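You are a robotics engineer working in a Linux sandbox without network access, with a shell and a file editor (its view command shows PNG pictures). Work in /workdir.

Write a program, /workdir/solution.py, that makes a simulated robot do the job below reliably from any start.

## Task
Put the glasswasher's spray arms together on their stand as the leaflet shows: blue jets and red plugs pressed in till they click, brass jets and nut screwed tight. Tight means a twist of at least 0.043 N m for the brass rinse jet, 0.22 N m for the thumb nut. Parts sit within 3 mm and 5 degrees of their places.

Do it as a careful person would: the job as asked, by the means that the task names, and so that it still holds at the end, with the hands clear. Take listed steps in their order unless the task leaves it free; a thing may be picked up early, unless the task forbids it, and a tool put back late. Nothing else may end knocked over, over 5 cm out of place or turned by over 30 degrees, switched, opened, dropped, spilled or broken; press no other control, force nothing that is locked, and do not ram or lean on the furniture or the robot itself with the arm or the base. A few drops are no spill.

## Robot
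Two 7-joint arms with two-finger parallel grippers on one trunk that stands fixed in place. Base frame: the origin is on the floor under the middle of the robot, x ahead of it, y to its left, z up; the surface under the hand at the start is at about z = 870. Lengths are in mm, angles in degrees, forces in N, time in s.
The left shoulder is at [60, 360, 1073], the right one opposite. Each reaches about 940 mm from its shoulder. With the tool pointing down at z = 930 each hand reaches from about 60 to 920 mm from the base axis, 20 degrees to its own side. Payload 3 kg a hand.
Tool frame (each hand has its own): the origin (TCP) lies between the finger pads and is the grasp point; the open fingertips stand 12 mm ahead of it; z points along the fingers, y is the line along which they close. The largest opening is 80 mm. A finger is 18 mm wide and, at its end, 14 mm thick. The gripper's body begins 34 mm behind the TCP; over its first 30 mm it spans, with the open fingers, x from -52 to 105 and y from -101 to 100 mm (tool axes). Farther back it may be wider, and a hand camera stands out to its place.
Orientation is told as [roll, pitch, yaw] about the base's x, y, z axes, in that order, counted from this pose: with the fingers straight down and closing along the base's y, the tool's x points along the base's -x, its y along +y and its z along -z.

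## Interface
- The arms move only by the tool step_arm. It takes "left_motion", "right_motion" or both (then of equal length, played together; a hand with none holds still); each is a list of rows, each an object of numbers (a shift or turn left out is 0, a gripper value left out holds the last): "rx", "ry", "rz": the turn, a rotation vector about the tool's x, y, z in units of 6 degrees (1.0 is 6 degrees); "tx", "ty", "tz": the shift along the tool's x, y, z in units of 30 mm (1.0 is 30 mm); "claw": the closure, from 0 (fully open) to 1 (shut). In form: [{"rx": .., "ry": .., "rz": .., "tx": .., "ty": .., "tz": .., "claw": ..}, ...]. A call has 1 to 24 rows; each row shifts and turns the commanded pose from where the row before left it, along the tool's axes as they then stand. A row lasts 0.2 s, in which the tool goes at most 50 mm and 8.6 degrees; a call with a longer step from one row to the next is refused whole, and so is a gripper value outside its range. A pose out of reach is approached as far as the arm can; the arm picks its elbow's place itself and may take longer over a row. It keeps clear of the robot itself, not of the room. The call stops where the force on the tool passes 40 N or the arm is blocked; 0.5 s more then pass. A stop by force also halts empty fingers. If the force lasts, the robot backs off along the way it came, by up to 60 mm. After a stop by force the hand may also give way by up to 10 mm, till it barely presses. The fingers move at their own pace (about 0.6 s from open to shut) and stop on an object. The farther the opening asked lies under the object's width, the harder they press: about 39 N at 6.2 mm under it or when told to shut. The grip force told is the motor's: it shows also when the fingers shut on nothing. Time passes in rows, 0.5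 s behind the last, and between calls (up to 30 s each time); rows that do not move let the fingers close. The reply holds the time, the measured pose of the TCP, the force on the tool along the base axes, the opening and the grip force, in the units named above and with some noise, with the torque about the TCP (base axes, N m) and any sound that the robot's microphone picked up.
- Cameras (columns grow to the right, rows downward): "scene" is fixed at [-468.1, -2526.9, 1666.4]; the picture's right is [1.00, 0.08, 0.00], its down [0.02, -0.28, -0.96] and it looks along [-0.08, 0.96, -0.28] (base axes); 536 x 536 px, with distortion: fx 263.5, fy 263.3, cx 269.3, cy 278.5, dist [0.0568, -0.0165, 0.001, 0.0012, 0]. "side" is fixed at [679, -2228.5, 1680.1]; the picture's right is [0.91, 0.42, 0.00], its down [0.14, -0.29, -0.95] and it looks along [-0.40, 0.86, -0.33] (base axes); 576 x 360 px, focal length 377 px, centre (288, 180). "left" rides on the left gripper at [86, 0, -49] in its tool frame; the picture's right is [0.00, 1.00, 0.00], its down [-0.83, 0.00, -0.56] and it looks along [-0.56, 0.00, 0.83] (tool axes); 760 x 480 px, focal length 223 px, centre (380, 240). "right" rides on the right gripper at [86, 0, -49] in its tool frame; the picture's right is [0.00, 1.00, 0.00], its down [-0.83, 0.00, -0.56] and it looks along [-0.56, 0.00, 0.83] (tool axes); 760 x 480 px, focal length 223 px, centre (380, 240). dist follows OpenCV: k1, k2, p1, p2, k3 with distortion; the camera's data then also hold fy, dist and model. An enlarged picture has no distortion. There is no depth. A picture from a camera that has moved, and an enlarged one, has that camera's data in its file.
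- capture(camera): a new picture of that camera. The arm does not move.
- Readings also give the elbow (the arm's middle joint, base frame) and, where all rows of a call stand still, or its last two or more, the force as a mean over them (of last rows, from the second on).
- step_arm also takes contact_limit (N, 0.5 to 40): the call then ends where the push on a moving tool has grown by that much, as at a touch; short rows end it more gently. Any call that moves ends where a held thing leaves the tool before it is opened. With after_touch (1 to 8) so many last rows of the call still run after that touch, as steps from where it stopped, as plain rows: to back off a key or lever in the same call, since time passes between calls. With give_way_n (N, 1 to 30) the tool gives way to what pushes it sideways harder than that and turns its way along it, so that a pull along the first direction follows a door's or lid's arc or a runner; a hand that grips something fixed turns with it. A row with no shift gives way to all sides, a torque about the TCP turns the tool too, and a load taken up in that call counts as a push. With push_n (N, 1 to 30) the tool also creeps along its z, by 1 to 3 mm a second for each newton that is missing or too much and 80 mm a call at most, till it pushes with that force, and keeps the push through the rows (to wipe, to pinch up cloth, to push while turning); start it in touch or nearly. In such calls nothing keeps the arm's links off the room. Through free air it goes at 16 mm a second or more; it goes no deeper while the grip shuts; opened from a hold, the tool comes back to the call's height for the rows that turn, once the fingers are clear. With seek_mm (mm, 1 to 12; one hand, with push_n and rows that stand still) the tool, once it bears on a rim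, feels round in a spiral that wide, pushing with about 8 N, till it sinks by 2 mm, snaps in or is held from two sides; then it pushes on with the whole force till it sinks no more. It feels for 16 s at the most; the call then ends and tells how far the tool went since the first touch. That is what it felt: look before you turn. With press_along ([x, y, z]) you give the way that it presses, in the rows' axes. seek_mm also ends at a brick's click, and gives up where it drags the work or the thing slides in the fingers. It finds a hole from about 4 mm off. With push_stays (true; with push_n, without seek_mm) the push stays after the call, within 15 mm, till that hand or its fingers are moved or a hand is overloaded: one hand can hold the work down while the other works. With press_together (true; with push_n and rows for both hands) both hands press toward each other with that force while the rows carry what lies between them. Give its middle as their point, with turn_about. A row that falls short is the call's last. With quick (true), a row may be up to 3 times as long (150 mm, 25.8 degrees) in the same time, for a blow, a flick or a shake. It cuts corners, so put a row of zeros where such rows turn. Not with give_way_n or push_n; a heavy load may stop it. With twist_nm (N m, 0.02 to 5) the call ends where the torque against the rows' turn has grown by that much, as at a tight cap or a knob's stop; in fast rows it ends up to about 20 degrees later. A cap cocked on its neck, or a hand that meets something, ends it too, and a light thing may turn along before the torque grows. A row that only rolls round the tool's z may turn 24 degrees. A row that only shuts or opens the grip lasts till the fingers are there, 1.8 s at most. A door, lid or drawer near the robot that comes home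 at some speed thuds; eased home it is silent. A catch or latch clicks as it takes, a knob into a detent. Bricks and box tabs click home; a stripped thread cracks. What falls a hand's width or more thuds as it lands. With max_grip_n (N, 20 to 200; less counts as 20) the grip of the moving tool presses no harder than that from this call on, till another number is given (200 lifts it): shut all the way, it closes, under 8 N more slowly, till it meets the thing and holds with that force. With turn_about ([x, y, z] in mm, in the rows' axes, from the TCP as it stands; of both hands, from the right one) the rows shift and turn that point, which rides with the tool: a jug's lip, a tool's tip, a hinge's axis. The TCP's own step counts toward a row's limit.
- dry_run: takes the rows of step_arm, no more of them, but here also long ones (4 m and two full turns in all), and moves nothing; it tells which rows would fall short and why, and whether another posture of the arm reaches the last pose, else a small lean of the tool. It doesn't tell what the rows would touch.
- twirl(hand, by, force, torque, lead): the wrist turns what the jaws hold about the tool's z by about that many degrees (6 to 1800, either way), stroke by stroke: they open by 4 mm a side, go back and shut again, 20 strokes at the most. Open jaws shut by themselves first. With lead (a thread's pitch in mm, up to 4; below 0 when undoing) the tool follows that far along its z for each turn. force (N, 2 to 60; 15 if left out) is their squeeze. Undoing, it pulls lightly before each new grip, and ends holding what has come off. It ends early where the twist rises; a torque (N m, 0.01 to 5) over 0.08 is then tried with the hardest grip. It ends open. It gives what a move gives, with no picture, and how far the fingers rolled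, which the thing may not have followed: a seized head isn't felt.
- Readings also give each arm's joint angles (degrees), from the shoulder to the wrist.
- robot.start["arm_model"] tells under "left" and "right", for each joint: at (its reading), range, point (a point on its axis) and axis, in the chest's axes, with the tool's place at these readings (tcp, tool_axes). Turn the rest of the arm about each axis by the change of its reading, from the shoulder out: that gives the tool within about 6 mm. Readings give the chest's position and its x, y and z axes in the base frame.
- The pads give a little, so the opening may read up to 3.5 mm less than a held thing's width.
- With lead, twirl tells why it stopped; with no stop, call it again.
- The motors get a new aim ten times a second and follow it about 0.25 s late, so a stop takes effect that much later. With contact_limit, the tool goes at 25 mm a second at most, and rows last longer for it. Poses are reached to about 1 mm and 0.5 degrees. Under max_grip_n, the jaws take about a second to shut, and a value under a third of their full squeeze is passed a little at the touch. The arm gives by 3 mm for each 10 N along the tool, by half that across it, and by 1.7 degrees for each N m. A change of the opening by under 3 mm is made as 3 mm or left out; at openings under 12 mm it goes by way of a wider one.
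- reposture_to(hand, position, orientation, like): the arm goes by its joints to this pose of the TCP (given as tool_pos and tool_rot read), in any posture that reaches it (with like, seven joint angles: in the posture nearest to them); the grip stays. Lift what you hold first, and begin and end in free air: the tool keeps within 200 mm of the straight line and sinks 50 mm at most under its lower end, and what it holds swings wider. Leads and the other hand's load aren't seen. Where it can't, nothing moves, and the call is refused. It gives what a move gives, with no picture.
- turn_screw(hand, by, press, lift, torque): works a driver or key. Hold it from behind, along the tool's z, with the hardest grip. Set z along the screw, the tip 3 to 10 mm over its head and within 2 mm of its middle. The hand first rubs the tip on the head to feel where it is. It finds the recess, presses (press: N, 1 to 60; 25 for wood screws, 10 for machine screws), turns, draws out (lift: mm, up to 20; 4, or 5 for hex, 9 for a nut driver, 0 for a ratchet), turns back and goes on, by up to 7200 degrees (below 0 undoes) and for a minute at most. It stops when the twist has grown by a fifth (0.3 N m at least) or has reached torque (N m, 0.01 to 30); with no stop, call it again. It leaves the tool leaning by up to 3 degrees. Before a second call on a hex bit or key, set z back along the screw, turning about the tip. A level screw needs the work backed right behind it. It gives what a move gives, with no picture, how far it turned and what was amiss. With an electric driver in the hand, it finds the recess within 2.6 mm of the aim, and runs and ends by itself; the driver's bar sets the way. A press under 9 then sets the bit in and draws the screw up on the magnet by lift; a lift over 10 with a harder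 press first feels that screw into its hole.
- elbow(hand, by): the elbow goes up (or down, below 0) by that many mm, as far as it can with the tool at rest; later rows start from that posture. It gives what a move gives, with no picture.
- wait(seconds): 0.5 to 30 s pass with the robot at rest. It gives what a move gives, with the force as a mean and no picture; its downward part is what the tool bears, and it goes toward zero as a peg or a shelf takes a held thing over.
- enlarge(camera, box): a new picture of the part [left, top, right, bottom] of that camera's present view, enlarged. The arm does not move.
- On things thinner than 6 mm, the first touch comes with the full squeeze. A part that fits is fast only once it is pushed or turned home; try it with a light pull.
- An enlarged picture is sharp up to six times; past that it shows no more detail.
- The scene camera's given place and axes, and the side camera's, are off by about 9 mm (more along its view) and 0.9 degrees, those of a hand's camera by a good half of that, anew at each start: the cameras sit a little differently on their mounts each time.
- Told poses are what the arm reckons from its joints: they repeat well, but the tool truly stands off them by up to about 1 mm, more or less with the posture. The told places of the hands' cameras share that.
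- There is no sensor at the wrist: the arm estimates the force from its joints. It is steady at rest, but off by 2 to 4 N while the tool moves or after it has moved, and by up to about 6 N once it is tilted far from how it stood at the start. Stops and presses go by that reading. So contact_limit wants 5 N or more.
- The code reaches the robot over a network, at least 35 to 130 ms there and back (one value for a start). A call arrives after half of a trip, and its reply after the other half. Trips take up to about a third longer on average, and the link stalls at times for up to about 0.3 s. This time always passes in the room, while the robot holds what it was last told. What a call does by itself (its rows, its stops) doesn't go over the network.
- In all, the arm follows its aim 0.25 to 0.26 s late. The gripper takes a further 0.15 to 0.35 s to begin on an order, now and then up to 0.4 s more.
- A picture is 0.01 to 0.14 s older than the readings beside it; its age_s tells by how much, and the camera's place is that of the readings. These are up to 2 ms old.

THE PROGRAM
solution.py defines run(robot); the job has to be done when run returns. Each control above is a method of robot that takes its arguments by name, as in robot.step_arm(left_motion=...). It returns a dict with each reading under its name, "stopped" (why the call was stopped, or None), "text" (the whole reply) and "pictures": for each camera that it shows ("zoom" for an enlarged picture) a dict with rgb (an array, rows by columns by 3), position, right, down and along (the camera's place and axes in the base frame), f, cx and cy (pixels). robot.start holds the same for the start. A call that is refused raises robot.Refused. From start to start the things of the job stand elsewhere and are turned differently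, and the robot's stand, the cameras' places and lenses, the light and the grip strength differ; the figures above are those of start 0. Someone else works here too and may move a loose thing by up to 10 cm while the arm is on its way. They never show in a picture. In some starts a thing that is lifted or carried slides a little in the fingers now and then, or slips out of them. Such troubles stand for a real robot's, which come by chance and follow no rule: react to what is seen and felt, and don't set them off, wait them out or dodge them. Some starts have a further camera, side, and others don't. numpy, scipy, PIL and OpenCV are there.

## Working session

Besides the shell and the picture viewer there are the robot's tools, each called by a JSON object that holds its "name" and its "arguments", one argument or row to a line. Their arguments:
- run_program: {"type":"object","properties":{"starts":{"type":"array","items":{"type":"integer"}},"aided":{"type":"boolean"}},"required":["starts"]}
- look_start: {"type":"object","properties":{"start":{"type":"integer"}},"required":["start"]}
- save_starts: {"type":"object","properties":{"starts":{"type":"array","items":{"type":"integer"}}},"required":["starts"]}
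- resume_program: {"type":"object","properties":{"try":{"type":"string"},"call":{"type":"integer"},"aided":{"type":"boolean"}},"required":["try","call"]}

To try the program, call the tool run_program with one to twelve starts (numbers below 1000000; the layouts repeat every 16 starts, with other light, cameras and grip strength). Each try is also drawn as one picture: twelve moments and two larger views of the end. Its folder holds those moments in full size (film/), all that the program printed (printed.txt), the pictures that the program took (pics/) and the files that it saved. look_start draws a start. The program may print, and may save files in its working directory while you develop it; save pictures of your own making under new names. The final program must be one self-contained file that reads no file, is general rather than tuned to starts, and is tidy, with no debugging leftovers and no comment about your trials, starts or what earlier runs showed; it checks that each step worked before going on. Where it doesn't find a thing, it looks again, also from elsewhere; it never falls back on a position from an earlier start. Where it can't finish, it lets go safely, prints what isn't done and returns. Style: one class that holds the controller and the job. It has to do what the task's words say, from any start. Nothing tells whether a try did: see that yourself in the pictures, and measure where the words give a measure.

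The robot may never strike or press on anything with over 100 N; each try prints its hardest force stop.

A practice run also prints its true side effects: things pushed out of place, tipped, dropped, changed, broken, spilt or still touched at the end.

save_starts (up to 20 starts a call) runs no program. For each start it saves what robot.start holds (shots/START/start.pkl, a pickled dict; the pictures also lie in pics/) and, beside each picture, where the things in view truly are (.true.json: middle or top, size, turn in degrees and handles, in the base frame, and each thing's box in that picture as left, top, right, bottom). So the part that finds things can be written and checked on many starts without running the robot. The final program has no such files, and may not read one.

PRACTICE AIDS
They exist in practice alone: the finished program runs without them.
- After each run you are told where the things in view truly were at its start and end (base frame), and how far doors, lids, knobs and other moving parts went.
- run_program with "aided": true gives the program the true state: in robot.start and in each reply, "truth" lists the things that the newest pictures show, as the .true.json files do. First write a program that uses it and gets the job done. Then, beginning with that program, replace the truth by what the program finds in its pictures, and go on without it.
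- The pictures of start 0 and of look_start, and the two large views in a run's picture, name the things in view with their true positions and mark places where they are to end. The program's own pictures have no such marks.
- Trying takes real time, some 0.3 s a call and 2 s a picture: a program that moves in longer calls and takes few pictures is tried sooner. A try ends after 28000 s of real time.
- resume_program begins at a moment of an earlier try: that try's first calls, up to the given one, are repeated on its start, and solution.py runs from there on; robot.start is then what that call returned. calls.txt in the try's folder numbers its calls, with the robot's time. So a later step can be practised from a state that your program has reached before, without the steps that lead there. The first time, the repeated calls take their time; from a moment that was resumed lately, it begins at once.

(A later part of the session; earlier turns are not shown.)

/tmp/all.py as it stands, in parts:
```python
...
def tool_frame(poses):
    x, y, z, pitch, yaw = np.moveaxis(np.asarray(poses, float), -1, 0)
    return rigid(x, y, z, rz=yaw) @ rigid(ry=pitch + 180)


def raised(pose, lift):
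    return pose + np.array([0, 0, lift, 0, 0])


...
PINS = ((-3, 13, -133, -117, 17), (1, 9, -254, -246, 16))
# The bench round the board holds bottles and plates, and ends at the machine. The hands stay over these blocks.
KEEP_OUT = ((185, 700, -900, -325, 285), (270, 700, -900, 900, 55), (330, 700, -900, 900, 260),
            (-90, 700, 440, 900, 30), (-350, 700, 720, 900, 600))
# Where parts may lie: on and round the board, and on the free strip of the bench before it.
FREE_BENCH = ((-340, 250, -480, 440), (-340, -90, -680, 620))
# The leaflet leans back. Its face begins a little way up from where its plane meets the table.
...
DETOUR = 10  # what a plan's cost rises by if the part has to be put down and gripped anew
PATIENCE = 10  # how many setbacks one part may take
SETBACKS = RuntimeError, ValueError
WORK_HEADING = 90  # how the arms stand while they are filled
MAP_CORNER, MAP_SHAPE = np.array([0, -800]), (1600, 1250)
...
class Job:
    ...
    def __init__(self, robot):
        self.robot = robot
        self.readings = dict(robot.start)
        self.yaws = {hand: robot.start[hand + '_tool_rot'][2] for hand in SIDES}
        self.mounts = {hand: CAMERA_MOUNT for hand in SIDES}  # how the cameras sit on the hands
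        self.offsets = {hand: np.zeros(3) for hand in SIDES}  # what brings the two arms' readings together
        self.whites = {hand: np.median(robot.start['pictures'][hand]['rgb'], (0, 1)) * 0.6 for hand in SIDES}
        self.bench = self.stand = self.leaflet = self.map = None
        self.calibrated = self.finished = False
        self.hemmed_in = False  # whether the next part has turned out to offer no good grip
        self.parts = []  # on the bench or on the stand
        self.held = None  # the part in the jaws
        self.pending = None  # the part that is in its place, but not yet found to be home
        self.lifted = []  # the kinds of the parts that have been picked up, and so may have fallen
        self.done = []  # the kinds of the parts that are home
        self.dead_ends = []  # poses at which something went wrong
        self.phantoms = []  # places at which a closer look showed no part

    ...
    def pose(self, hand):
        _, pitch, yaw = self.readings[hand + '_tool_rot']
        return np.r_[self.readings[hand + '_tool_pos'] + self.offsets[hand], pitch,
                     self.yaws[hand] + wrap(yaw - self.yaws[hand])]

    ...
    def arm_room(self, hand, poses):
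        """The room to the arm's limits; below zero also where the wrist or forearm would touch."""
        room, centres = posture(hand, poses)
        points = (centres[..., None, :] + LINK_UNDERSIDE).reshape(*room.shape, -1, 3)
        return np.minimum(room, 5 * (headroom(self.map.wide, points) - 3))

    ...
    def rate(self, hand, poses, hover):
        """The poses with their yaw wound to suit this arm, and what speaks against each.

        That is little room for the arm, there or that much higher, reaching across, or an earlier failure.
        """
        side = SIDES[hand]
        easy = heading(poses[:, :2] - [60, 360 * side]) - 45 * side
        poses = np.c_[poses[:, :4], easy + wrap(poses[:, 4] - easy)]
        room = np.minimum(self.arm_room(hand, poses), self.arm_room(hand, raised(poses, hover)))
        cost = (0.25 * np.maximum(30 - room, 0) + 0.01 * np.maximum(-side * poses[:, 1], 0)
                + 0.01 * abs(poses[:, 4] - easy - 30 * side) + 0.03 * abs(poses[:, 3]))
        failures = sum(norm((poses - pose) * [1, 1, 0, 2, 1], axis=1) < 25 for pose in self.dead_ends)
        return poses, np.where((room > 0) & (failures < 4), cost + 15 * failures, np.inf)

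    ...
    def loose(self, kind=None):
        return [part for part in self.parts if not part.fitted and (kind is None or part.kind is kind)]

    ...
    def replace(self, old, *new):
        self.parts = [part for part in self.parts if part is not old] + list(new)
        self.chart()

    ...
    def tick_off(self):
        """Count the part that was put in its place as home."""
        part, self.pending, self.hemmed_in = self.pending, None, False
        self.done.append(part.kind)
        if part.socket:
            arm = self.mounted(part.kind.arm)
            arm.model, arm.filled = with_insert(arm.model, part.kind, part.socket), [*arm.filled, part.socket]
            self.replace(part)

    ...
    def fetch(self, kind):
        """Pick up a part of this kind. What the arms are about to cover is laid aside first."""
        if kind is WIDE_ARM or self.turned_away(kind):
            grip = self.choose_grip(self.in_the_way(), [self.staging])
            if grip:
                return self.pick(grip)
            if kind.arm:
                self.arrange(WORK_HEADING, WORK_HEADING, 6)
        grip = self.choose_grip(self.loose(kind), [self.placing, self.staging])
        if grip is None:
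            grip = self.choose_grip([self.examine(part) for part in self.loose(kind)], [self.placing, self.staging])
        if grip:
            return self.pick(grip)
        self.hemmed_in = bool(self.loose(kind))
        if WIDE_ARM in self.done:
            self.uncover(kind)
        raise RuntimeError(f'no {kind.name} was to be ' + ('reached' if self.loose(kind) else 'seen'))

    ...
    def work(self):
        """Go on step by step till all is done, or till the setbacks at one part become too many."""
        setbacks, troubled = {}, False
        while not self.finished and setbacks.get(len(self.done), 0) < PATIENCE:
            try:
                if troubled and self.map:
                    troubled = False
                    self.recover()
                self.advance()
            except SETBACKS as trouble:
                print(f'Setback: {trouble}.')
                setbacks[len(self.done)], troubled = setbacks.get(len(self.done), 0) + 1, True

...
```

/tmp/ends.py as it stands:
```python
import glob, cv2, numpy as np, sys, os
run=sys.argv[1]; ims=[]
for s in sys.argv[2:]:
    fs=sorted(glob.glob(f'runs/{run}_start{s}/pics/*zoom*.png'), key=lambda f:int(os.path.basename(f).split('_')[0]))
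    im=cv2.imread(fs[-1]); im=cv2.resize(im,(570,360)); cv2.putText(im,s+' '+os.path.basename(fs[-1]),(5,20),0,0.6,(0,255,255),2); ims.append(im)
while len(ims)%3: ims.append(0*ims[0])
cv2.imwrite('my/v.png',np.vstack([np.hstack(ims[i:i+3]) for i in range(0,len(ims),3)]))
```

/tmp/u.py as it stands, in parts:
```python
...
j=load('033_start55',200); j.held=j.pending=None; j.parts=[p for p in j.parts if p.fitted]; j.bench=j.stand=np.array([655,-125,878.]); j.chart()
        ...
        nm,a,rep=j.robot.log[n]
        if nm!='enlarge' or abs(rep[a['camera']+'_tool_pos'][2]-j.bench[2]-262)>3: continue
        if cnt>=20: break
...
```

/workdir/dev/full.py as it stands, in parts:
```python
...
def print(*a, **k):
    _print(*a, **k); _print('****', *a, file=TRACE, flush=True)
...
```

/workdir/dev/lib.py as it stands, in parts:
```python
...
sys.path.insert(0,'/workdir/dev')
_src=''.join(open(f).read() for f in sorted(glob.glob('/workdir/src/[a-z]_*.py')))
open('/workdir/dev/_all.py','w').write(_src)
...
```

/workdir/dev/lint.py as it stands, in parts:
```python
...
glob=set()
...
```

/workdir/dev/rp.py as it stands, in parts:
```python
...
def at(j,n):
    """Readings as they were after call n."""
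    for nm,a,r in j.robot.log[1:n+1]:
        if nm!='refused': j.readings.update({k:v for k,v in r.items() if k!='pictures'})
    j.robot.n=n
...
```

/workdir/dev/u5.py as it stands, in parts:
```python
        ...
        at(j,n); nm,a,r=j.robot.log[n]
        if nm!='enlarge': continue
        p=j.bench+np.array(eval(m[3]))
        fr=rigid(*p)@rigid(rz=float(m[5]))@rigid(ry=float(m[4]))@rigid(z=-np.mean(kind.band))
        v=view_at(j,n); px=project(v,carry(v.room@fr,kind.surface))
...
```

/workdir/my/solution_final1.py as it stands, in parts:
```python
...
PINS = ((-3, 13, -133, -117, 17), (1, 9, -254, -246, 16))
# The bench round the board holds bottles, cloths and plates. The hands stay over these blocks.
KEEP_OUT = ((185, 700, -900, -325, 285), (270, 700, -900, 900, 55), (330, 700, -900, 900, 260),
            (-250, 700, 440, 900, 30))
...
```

View /workdir/my/v.png

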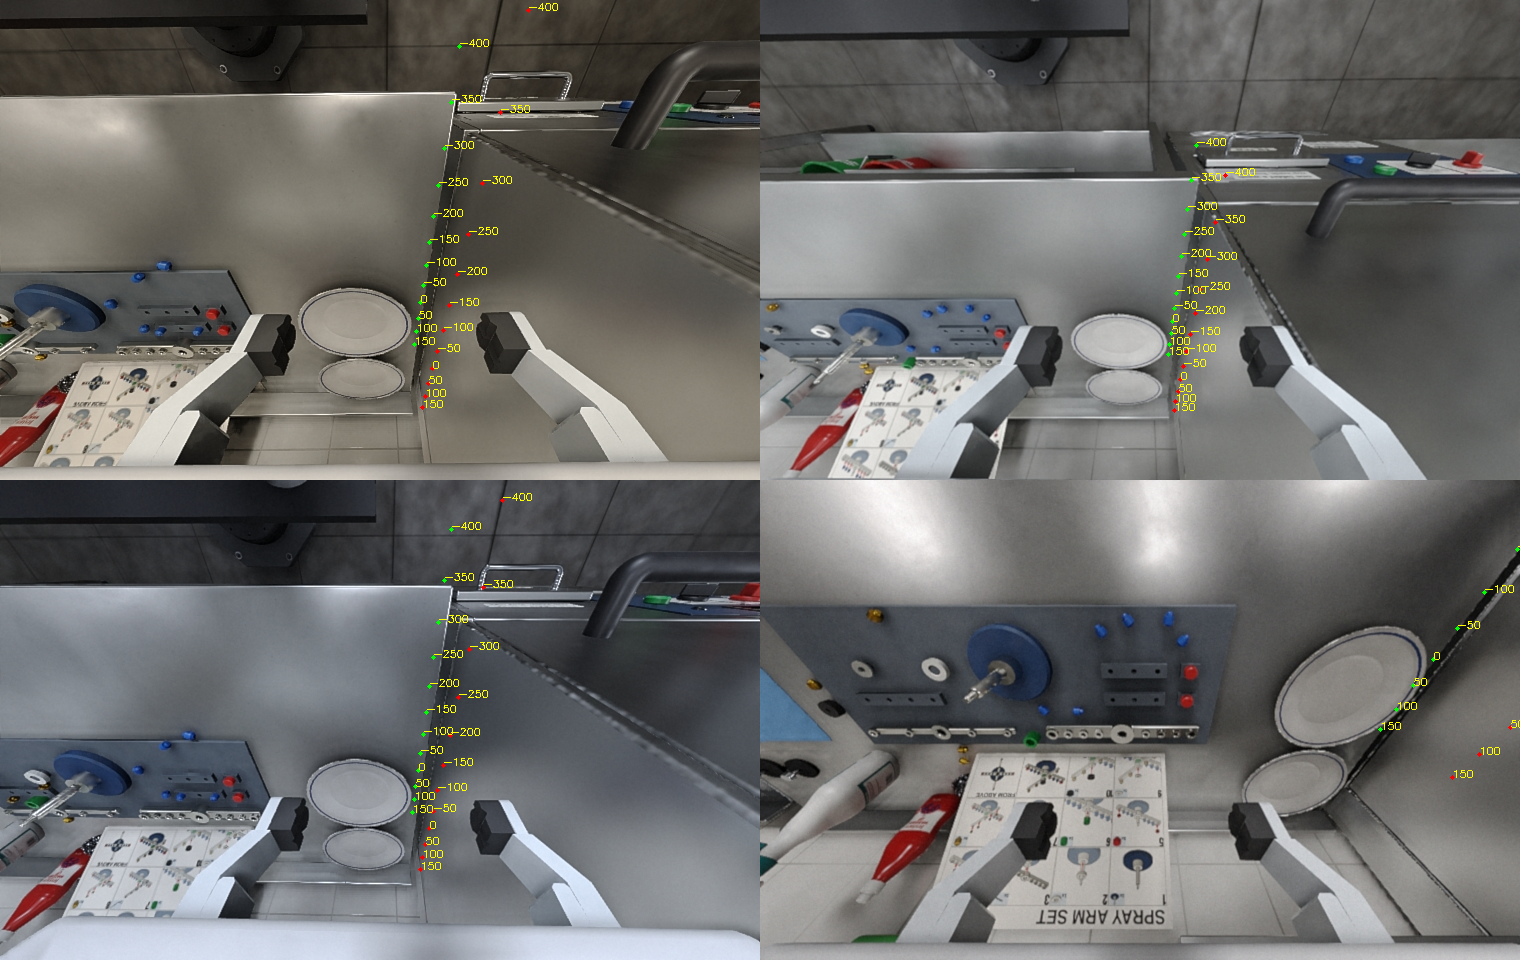

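```bash
cd /workdir; export OMP_NUM_THREADS=1; cat > /tmp/e.py <<'E'
import glob
def S(a,b):
    fs=[f for f in sorted(glob.glob('/workdir/src/[a-z]_*.py')) if a in open(f).read()]
    assert len(fs)==1,(a,fs); t=open(fs[0]).read(); assert t.count(a)==1; open(fs[0],'w').write(t.replace(a,b))
S('''# The bench round the board holds bottles and plates, and ends at the machine. The hands stay over these blocks.
''','''# The bench round the board holds bottles, cloths and plates. The hands stay over these blocks.
''')
S('''(-90, 700, 440, 900, 30), (-350, 700, 720, 900, 600))
''','''(-90, 700, 440, 900, 30))
# The bench ends at the machine's side, which a wrist could touch if it went farther left than this.
WRIST_LIMIT = 590
''')
S('(-340, -90, -680, 620))','(-340, -90, -680, 600))')
S('''        room = np.minimum(self.arm_room(hand, poses), self.arm_room(hand, raised(poses, hover)))
''','''        wrists = poses[:, :3] - 207 * tool_frame(poses)[:, :3, 2]
        room = np.min([self.arm_room(hand, poses), self.arm_room(hand, raised(poses, hover)),
                       self.bench[1] + WRIST_LIMIT - wrists[:, 1]], 0)
''')
E
python /tmp/e.py; cat src/[a-z]_*.py > /tmp/all.py; python dev/lint.py; awk 'length>120' /tmp/all.py; diff my/solution_final1.py /tmp/all.py
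python - <<'E'
t=open('/tmp/t.py').read(); a=t.index('# (a)'); b=t.index('# (b)'); open('/tmp/t.py','w').write(t[:a]+t[b:].replace('610)','590)'))
t=open('/tmp/u.py').read(); a=t.index('# (c)'); b=t.index('# (d)'); t=t[:a]+t[b:]
t=t.replace("if nm!='enlarge' or abs(rep[a['camera']+'_tool_pos'][2]-j.bench[2]-262)>3: continue","if nm!='enlarge': continue\n        at(j,n)\n        if abs(j.pose(a['camera'])[2]-j.bench[2]-262)>3: continue").replace('440,620','440,600')
open('/tmp/u.py','w').write(t)
E
timeout 400 python /tmp/t.py > /tmp/t.out 2>&1 &
timeout 400 python /tmp/u.py; wait; cat /tmp/t.out
```

```text
unused method __init__
unused global run
261c261,265
<             (-250, 700, 440, 900, 30))
---
>             (-90, 700, 440, 900, 30))
> # The bench ends at the machine's side, which a wrist could touch if it went farther left than this.
> WRIST_LIMIT = 590
> # Where parts may lie: on and round the board, and on the free strip of the bench before it.
> FREE_BENCH = ((-340, 250, -480, 440), (-340, -90, -680, 600))
855c859,861
<         room = np.minimum(self.arm_room(hand, poses), self.arm_room(hand, raised(poses, hover)))
---
>         wrists = poses[:, :3] - 207 * tool_frame(poses)[:, :3, 2]
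>         room = np.min([self.arm_room(hand, poses), self.arm_room(hand, raised(poses, hover)),
>                        self.bench[1] + WRIST_LIMIT - wrists[:, 1]], 0)
1107c1113,1115
<         return (abs(points - self.bench - [-45, -20, 40]) < [295, 460, 100]).all(-1)
---
>         x, y, z = np.moveaxis(points - self.bench, -1, 0)
>         inside = np.any([(x0 < x) & (x < x1) & (y0 < y) & (y < y1) for x0, x1, y0, y1 in FREE_BENCH], 0)
>         return inside & (-60 < z) & (z < 140)
035_start60 12 []
035_start62 20 []
035_start65 20 []
035_start67 20 []
035_start73 8 []
033_start54 8 []
033_start52 8 []
033_start56 20 []
033_start55 ['white ring', 'wide arm', 'blue jet', 'blue jet', 'blue jet']
-162 444 [('l', 15, 0, -65, True), ('l', 15, 0, 25, True), ('l', 14, 0, -65, True), ('l', 14, 0, 19, True)]
-110 500 [('l', 20, -5, 14, True), ('l', 17, -5, 25, True), ('l', 19, 0, 5, True), ('l', 16, -5, 19, True)]
-200 550 [('l', 15, 0, -65, True), ('l', 15, 0, 25, True), ('l', 14, 0, -64, True), ('l', 14, 0, 19, True)]
-300 500 [('l', 15, 50, -65, True), ('l', 17, 25, 25, True), ('l', 17, 25, 25, True), ('r', 15, 50, 199, True)]
-130 590 [('l', 18, 10, -64, True), ('l', 19, -10, 25, True), ('l', 18, 10, -65, True), ('l', 19, -10, 19, True)]
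-300 590 [('l', 15, 50, -65, True), ('l', 18, 50, -65, True), ('l', 19, 50, -64, True), ('l', 21, 50, -70, True)]
-120 -520 [('r', 11, 50, -65, True), ('r', 11, 50, 24, True), ('r', 14, 0, 114, True), ('r', 14, 50, -160, True)]
-250 -600 [('r', 11, 50, -65, True), ('r', 11, 50, 25, True), ('r', 14, 0, 115, True), ('r', 12, 50, -160, True)]
-150 -670 [('r', 13, 0, -65, True), ('r', 11, 50, 25, True), ('r', 14, 0, 115, True), ('r', 12, 50, -160, True)]
033_start54 ['white ring', 'wide arm', 'blue jet', 'blue jet']
-162 444 [('l', 14, 0, -65, True), ('l', 13, 0, 25, True), ('l', 15, 0, -65, True), ('l', 14, 0, 19, True)]
-110 500 [('l', 18, 0, 15, True), ('l', 16, -5, 24, True), ('l', 18, -5, 14, True), ('l', 15, -5, 19, True)]
-200 550 [('l', 14, 0, -65, True), ('l', 13, 0, 24, True), ('l', 14, 0, 115, True), ('l', 14, 0, 19, True)]
-300 500 [('l', 16, 15, 115, True), ('l', 14, 10, 24, True), ('l', 15, 15, 115, True), ('l', 14, 10, 19, True)]
-130 590 [('l', 17, 10, -65, True), ('l', 18, -10, 24, True), ('l', 17, 10, -65, True), ('l', 19, -10, 19, True)]
-300 590 [('l', 15, 10, -65, True), ('l', 18, 25, -65, True), ('l', 16, 10, -65, True), ('l', 18, -10, 109, True)]
-120 -520 [('r', 12, 50, -65, True), ('r', 12, 50, 25, True), ('r', 13, 50, 114, True), ('r', 14, 0, 19, True)]
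-250 -600 [('r', 12, 50, -65, True), ('r', 12, 50, 25, True), ('r', 16, 25, -65, True), ('r', 16, 25, 19, True)]
-150 -670 [('r', 12, 50, -65, True), ('r', 12, 50, 24, True), ('r', 14, 0, 114, True), ('r', 14, 0, 19, True)]
```

```bash
cd /workdir; cat src/[a-z]_*.py > solution.py; cp -r src my/src_final2; cp solution.py my/solution_final2.py; python -c "import solution; print('ok')"
```

```text
ok
```

{"name": "run_program", "arguments": {
  "starts": [71,79]
}}

```text
start 71: the program ran to its end; ended at 2398 s after 966 calls; force stops 0; side effects: none; picture: runs/037_start71/film.png
truly, at the start (base frame, mm): thrust ring middle [660.0, -250.0, 891.0], turned -90.0 degrees; wide wash arm middle [803.0, 78.0, 889.0], turned -88.0 degrees; spacer sleeve middle [733.0, -236.0, 889.0], turned 0.0 degrees; narrow rinse arm middle [790.0, -305.0, 887.0], turned -90.0 degrees; spindle washer middle [660.0, -375.0, 888.0], turned -90.0 degrees; push-in jet middle [600.0, 128.0, 886.0], turned 166.0 degrees; push-in jet middle [600.0, -20.0, 885.0], turned -173.0 degrees; push-in jet middle [744.0, -27.0, 886.0], turned -20.0 degrees; push-in jet middle [675.0, 230.0, 885.0], turned -28.0 degrees; push-in jet middle [610.0, 176.0, 885.0], turned 172.0 degrees; push-in jet middle [659.0, 11.0, 886.0], turned -135.0 degrees; flush plug middle [665.0, 175.0, 889.0], turned -90.0 degrees; flush plug middle [720.0, 175.0, 889.0], turned -90.0 degrees; brass rinse jet middle [870.0, -303.0, 877.0], turned 179.0 degrees; brass rinse jet middle [690.0, -313.0, 887.0], turned -180.0 degrees; brass rinse jet middle [592.0, -305.0, 885.0], turned 57.0 degrees
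truly, at the end (base frame, mm): thrust ring middle [656.0, -125.0, 922.0], turned -81.0 degrees; wide wash arm middle [656.0, -125.0, 937.0], turned -90.0 degrees; spacer sleeve middle [656.0, -125.0, 959.0], turned -1.0 degrees; narrow rinse arm middle [656.0, -126.0, 979.0], turned 0.0 degrees; spindle washer middle [656.0, -125.0, 989.0], turned -70.0 degrees; push-in jet middle [656.0, -49.0, 953.0], turned 86.0 degrees; push-in jet middle [656.0, -201.0, 953.0], turned -64.0 degrees; push-in jet middle [656.0, -231.0, 953.0], turned -140.0 degrees; push-in jet middle [656.0, -19.0, 953.0], turned 119.0 degrees; push-in jet middle [656.0, -79.0, 953.0], turned 47.0 degrees; push-in jet middle [656.0, -171.0, 953.0], turned -57.0 degrees; flush plug middle [656.0, -262.0, 951.0], turned -77.0 degrees; flush plug middle [656.0, 12.0, 951.0], turned -105.0 degrees; brass rinse jet middle [524.0, -127.0, 993.0], turned -168.0 degrees; brass rinse jet middle [594.0, -126.0, 993.0], turned -40.0 degrees; brass rinse jet middle [788.0, -125.0, 993.0], turned -31.0 degrees
Setback: the brass jet is not where it was.
Setback: the brass jet is not where it was.
Setback: no brass jet was to be seen.
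The spray arms are assembled.

start 79: the program ran to its end; ended at 1887 s after 800 calls; force stops 0; side effects: none; picture: runs/037_start79/film.png
truly, at the start (base frame, mm): thrust ring middle [710.0, -250.0, 891.0], turned -90.0 degrees; wide wash arm middle [840.0, 55.0, 889.0], turned -90.0 degrees; spacer sleeve middle [744.0, -332.0, 889.0], turned -172.0 degrees; narrow rinse arm middle [840.0, -305.0, 887.0], turned -90.0 degrees; spindle washer middle [710.0, -375.0, 888.0], turned -90.0 degrees; push-in jet middle [677.0, -24.0, 885.0], turned -77.0 degrees; push-in jet middle [722.0, 250.0, 877.0], turned -82.0 degrees; push-in jet middle [687.0, 49.0, 885.0], turned 129.0 degrees; push-in jet middle [794.0, 58.0, 885.0], turned -119.0 degrees; push-in jet middle [642.0, 38.0, 885.0], turned 125.0 degrees; push-in jet middle [766.0, -29.0, 885.0], turned 171.0 degrees; flush plug middle [715.0, 175.0, 889.0], turned -90.0 degrees; flush plug middle [770.0, 175.0, 889.0], turned -90.0 degrees; brass rinse jet middle [846.0, -124.0, 885.0], turned 6.0 degrees; brass rinse jet middle [907.0, -354.0, 877.0], turned -133.0 degrees; brass rinse jet middle [636.0, -266.0, 885.0], turned -143.0 degrees
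truly, at the end (base frame, mm): thrust ring middle [705.0, -125.0, 922.0], turned -45.0 degrees; wide wash arm middle [705.0, -125.0, 937.0], turned -90.0 degrees; spacer sleeve middle [705.0, -126.0, 959.0], turned -143.0 degrees; narrow rinse arm middle [705.0, -125.0, 979.0], turned 179.0 degrees; spindle washer middle [705.0, -125.0, 989.0], turned -90.0 degrees; push-in jet middle [705.0, -201.0, 953.0], turned 149.0 degrees; push-in jet middle [705.0, -79.0, 953.0], turned 87.0 degrees; push-in jet middle [705.0, -171.0, 953.0], turned -86.0 degrees; push-in jet middle [704.0, -19.0, 953.0], turned 47.0 degrees; push-in jet middle [704.0, -49.0, 953.0], turned 124.0 degrees; push-in jet middle [705.0, -231.0, 953.0], turned -88.0 degrees; flush plug middle [704.0, 12.0, 951.0], turned -106.0 degrees; flush plug middle [706.0, -262.0, 951.0], turned 117.0 degrees; brass rinse jet middle [767.0, -125.0, 993.0], turned -33.0 degrees; brass rinse jet middle [643.0, -124.0, 993.0], turned 60.0 degrees; brass rinse jet middle [837.0, -126.0, 993.0], turned 89.0 degrees
Setback: the right hand was stopped: stopped in row 3 (right hand): the held thing left the tool; the commanded pose is now the measured one.
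Setback: the brass jet does not show in its place.
The spray arms are assembled.
```

```bash
cd /workdir; for f in runs/0[23]*/printed.txt; do n=$(grep -c "was to be seen" $f); [ $n -gt 0 ] && echo $f $n $(grep -c -i "setback" $f) $(tail -1 $f | cut -c1-50); done; python /tmp/ends.py 037 71 79
```

```text
runs/021_start7/printed.txt 5 11 time 2543.2 real 3841 calls 1100
runs/030_start10/printed.txt 5 27 time 4701.6 real 8471 calls 1524
runs/030_start8/printed.txt 1 25 time 4138.0 real 7540 calls 1385
runs/036_start70/printed.txt 1 7 The spray arms are assembled.
runs/036_start71/printed.txt 10 12 Not done: 1 x blue jet, 2 x red plug, 1 x green sl
runs/037_start71/printed.txt 1 3 The spray arms are assembled.
```

View /workdir/my/v.png

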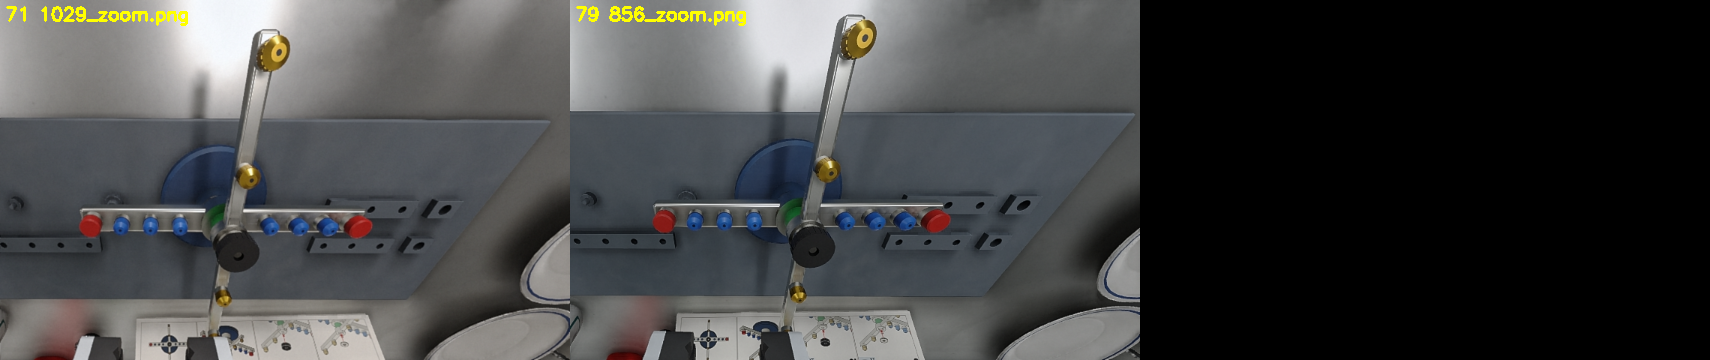

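```bash
cd /workdir; cat > /tmp/e.py <<'E'
import glob
def S(a,b):
    fs=[f for f in sorted(glob.glob('/workdir/src/[a-z]_*.py')) if a in open(f).read()]
    assert len(fs)==1,(a,fs); t=open(fs[0]).read(); assert t.count(a)==1; open(fs[0],'w').write(t.replace(a,b))
S('''PATIENCE = 10  # how many setbacks one part may take
''','''PATIENCE = 10  # how many setbacks one part may take
SEARCHES = 4  # how often the whole bench is searched for one part
''')
S('''to offer no good grip
''','''to offer no good grip
        self.searches = 0  # how often the next part has been sought in vain
''')
S('''        part, self.pending, self.hemmed_in = self.pending, None, False
''','''        part, self.pending, self.hemmed_in, self.searches = self.pending, None, False, 0
''')
S('''        self.hemmed_in = bool(self.loose(kind))
''','''        self.hemmed_in = bool(self.loose(kind))
        self.searches += not self.loose(kind)
''')
S('''        while not self.finished and setbacks.get(len(self.done), 0) < PATIENCE:
''','''        while not self.finished and setbacks.get(len(self.done), 0) < PATIENCE and self.searches < SEARCHES:
''')
E
python /tmp/e.py && cat src/[a-z]_*.py > /tmp/all.py && python dev/lint.py; awk 'length>120' /tmp/all.py; diff my/solution_final2.py /tmp/all.py; cp /tmp/all.py solution.py; cp solution.py my/solution_final3.py; python -c "import solution; print('ok')"; pgrep -af python | head
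```

```text
unused method __init__
unused global run
644a645
> SEARCHES = 4  # how often the whole bench is searched for one part
738a740
>         self.searches = 0  # how often the next part has been sought in vain
1739c1741
<         part, self.pending, self.hemmed_in = self.pending, None, False
---
>         part, self.pending, self.hemmed_in, self.searches = self.pending, None, False, 0
1833a1836
>         self.searches += not self.loose(kind)
1872c1875
<         while not self.finished and setbacks.get(len(self.done), 0) < PATIENCE:
---
>         while not self.finished and setbacks.get(len(self.done), 0) < PATIENCE and self.searches < SEARCHES:
ok
```

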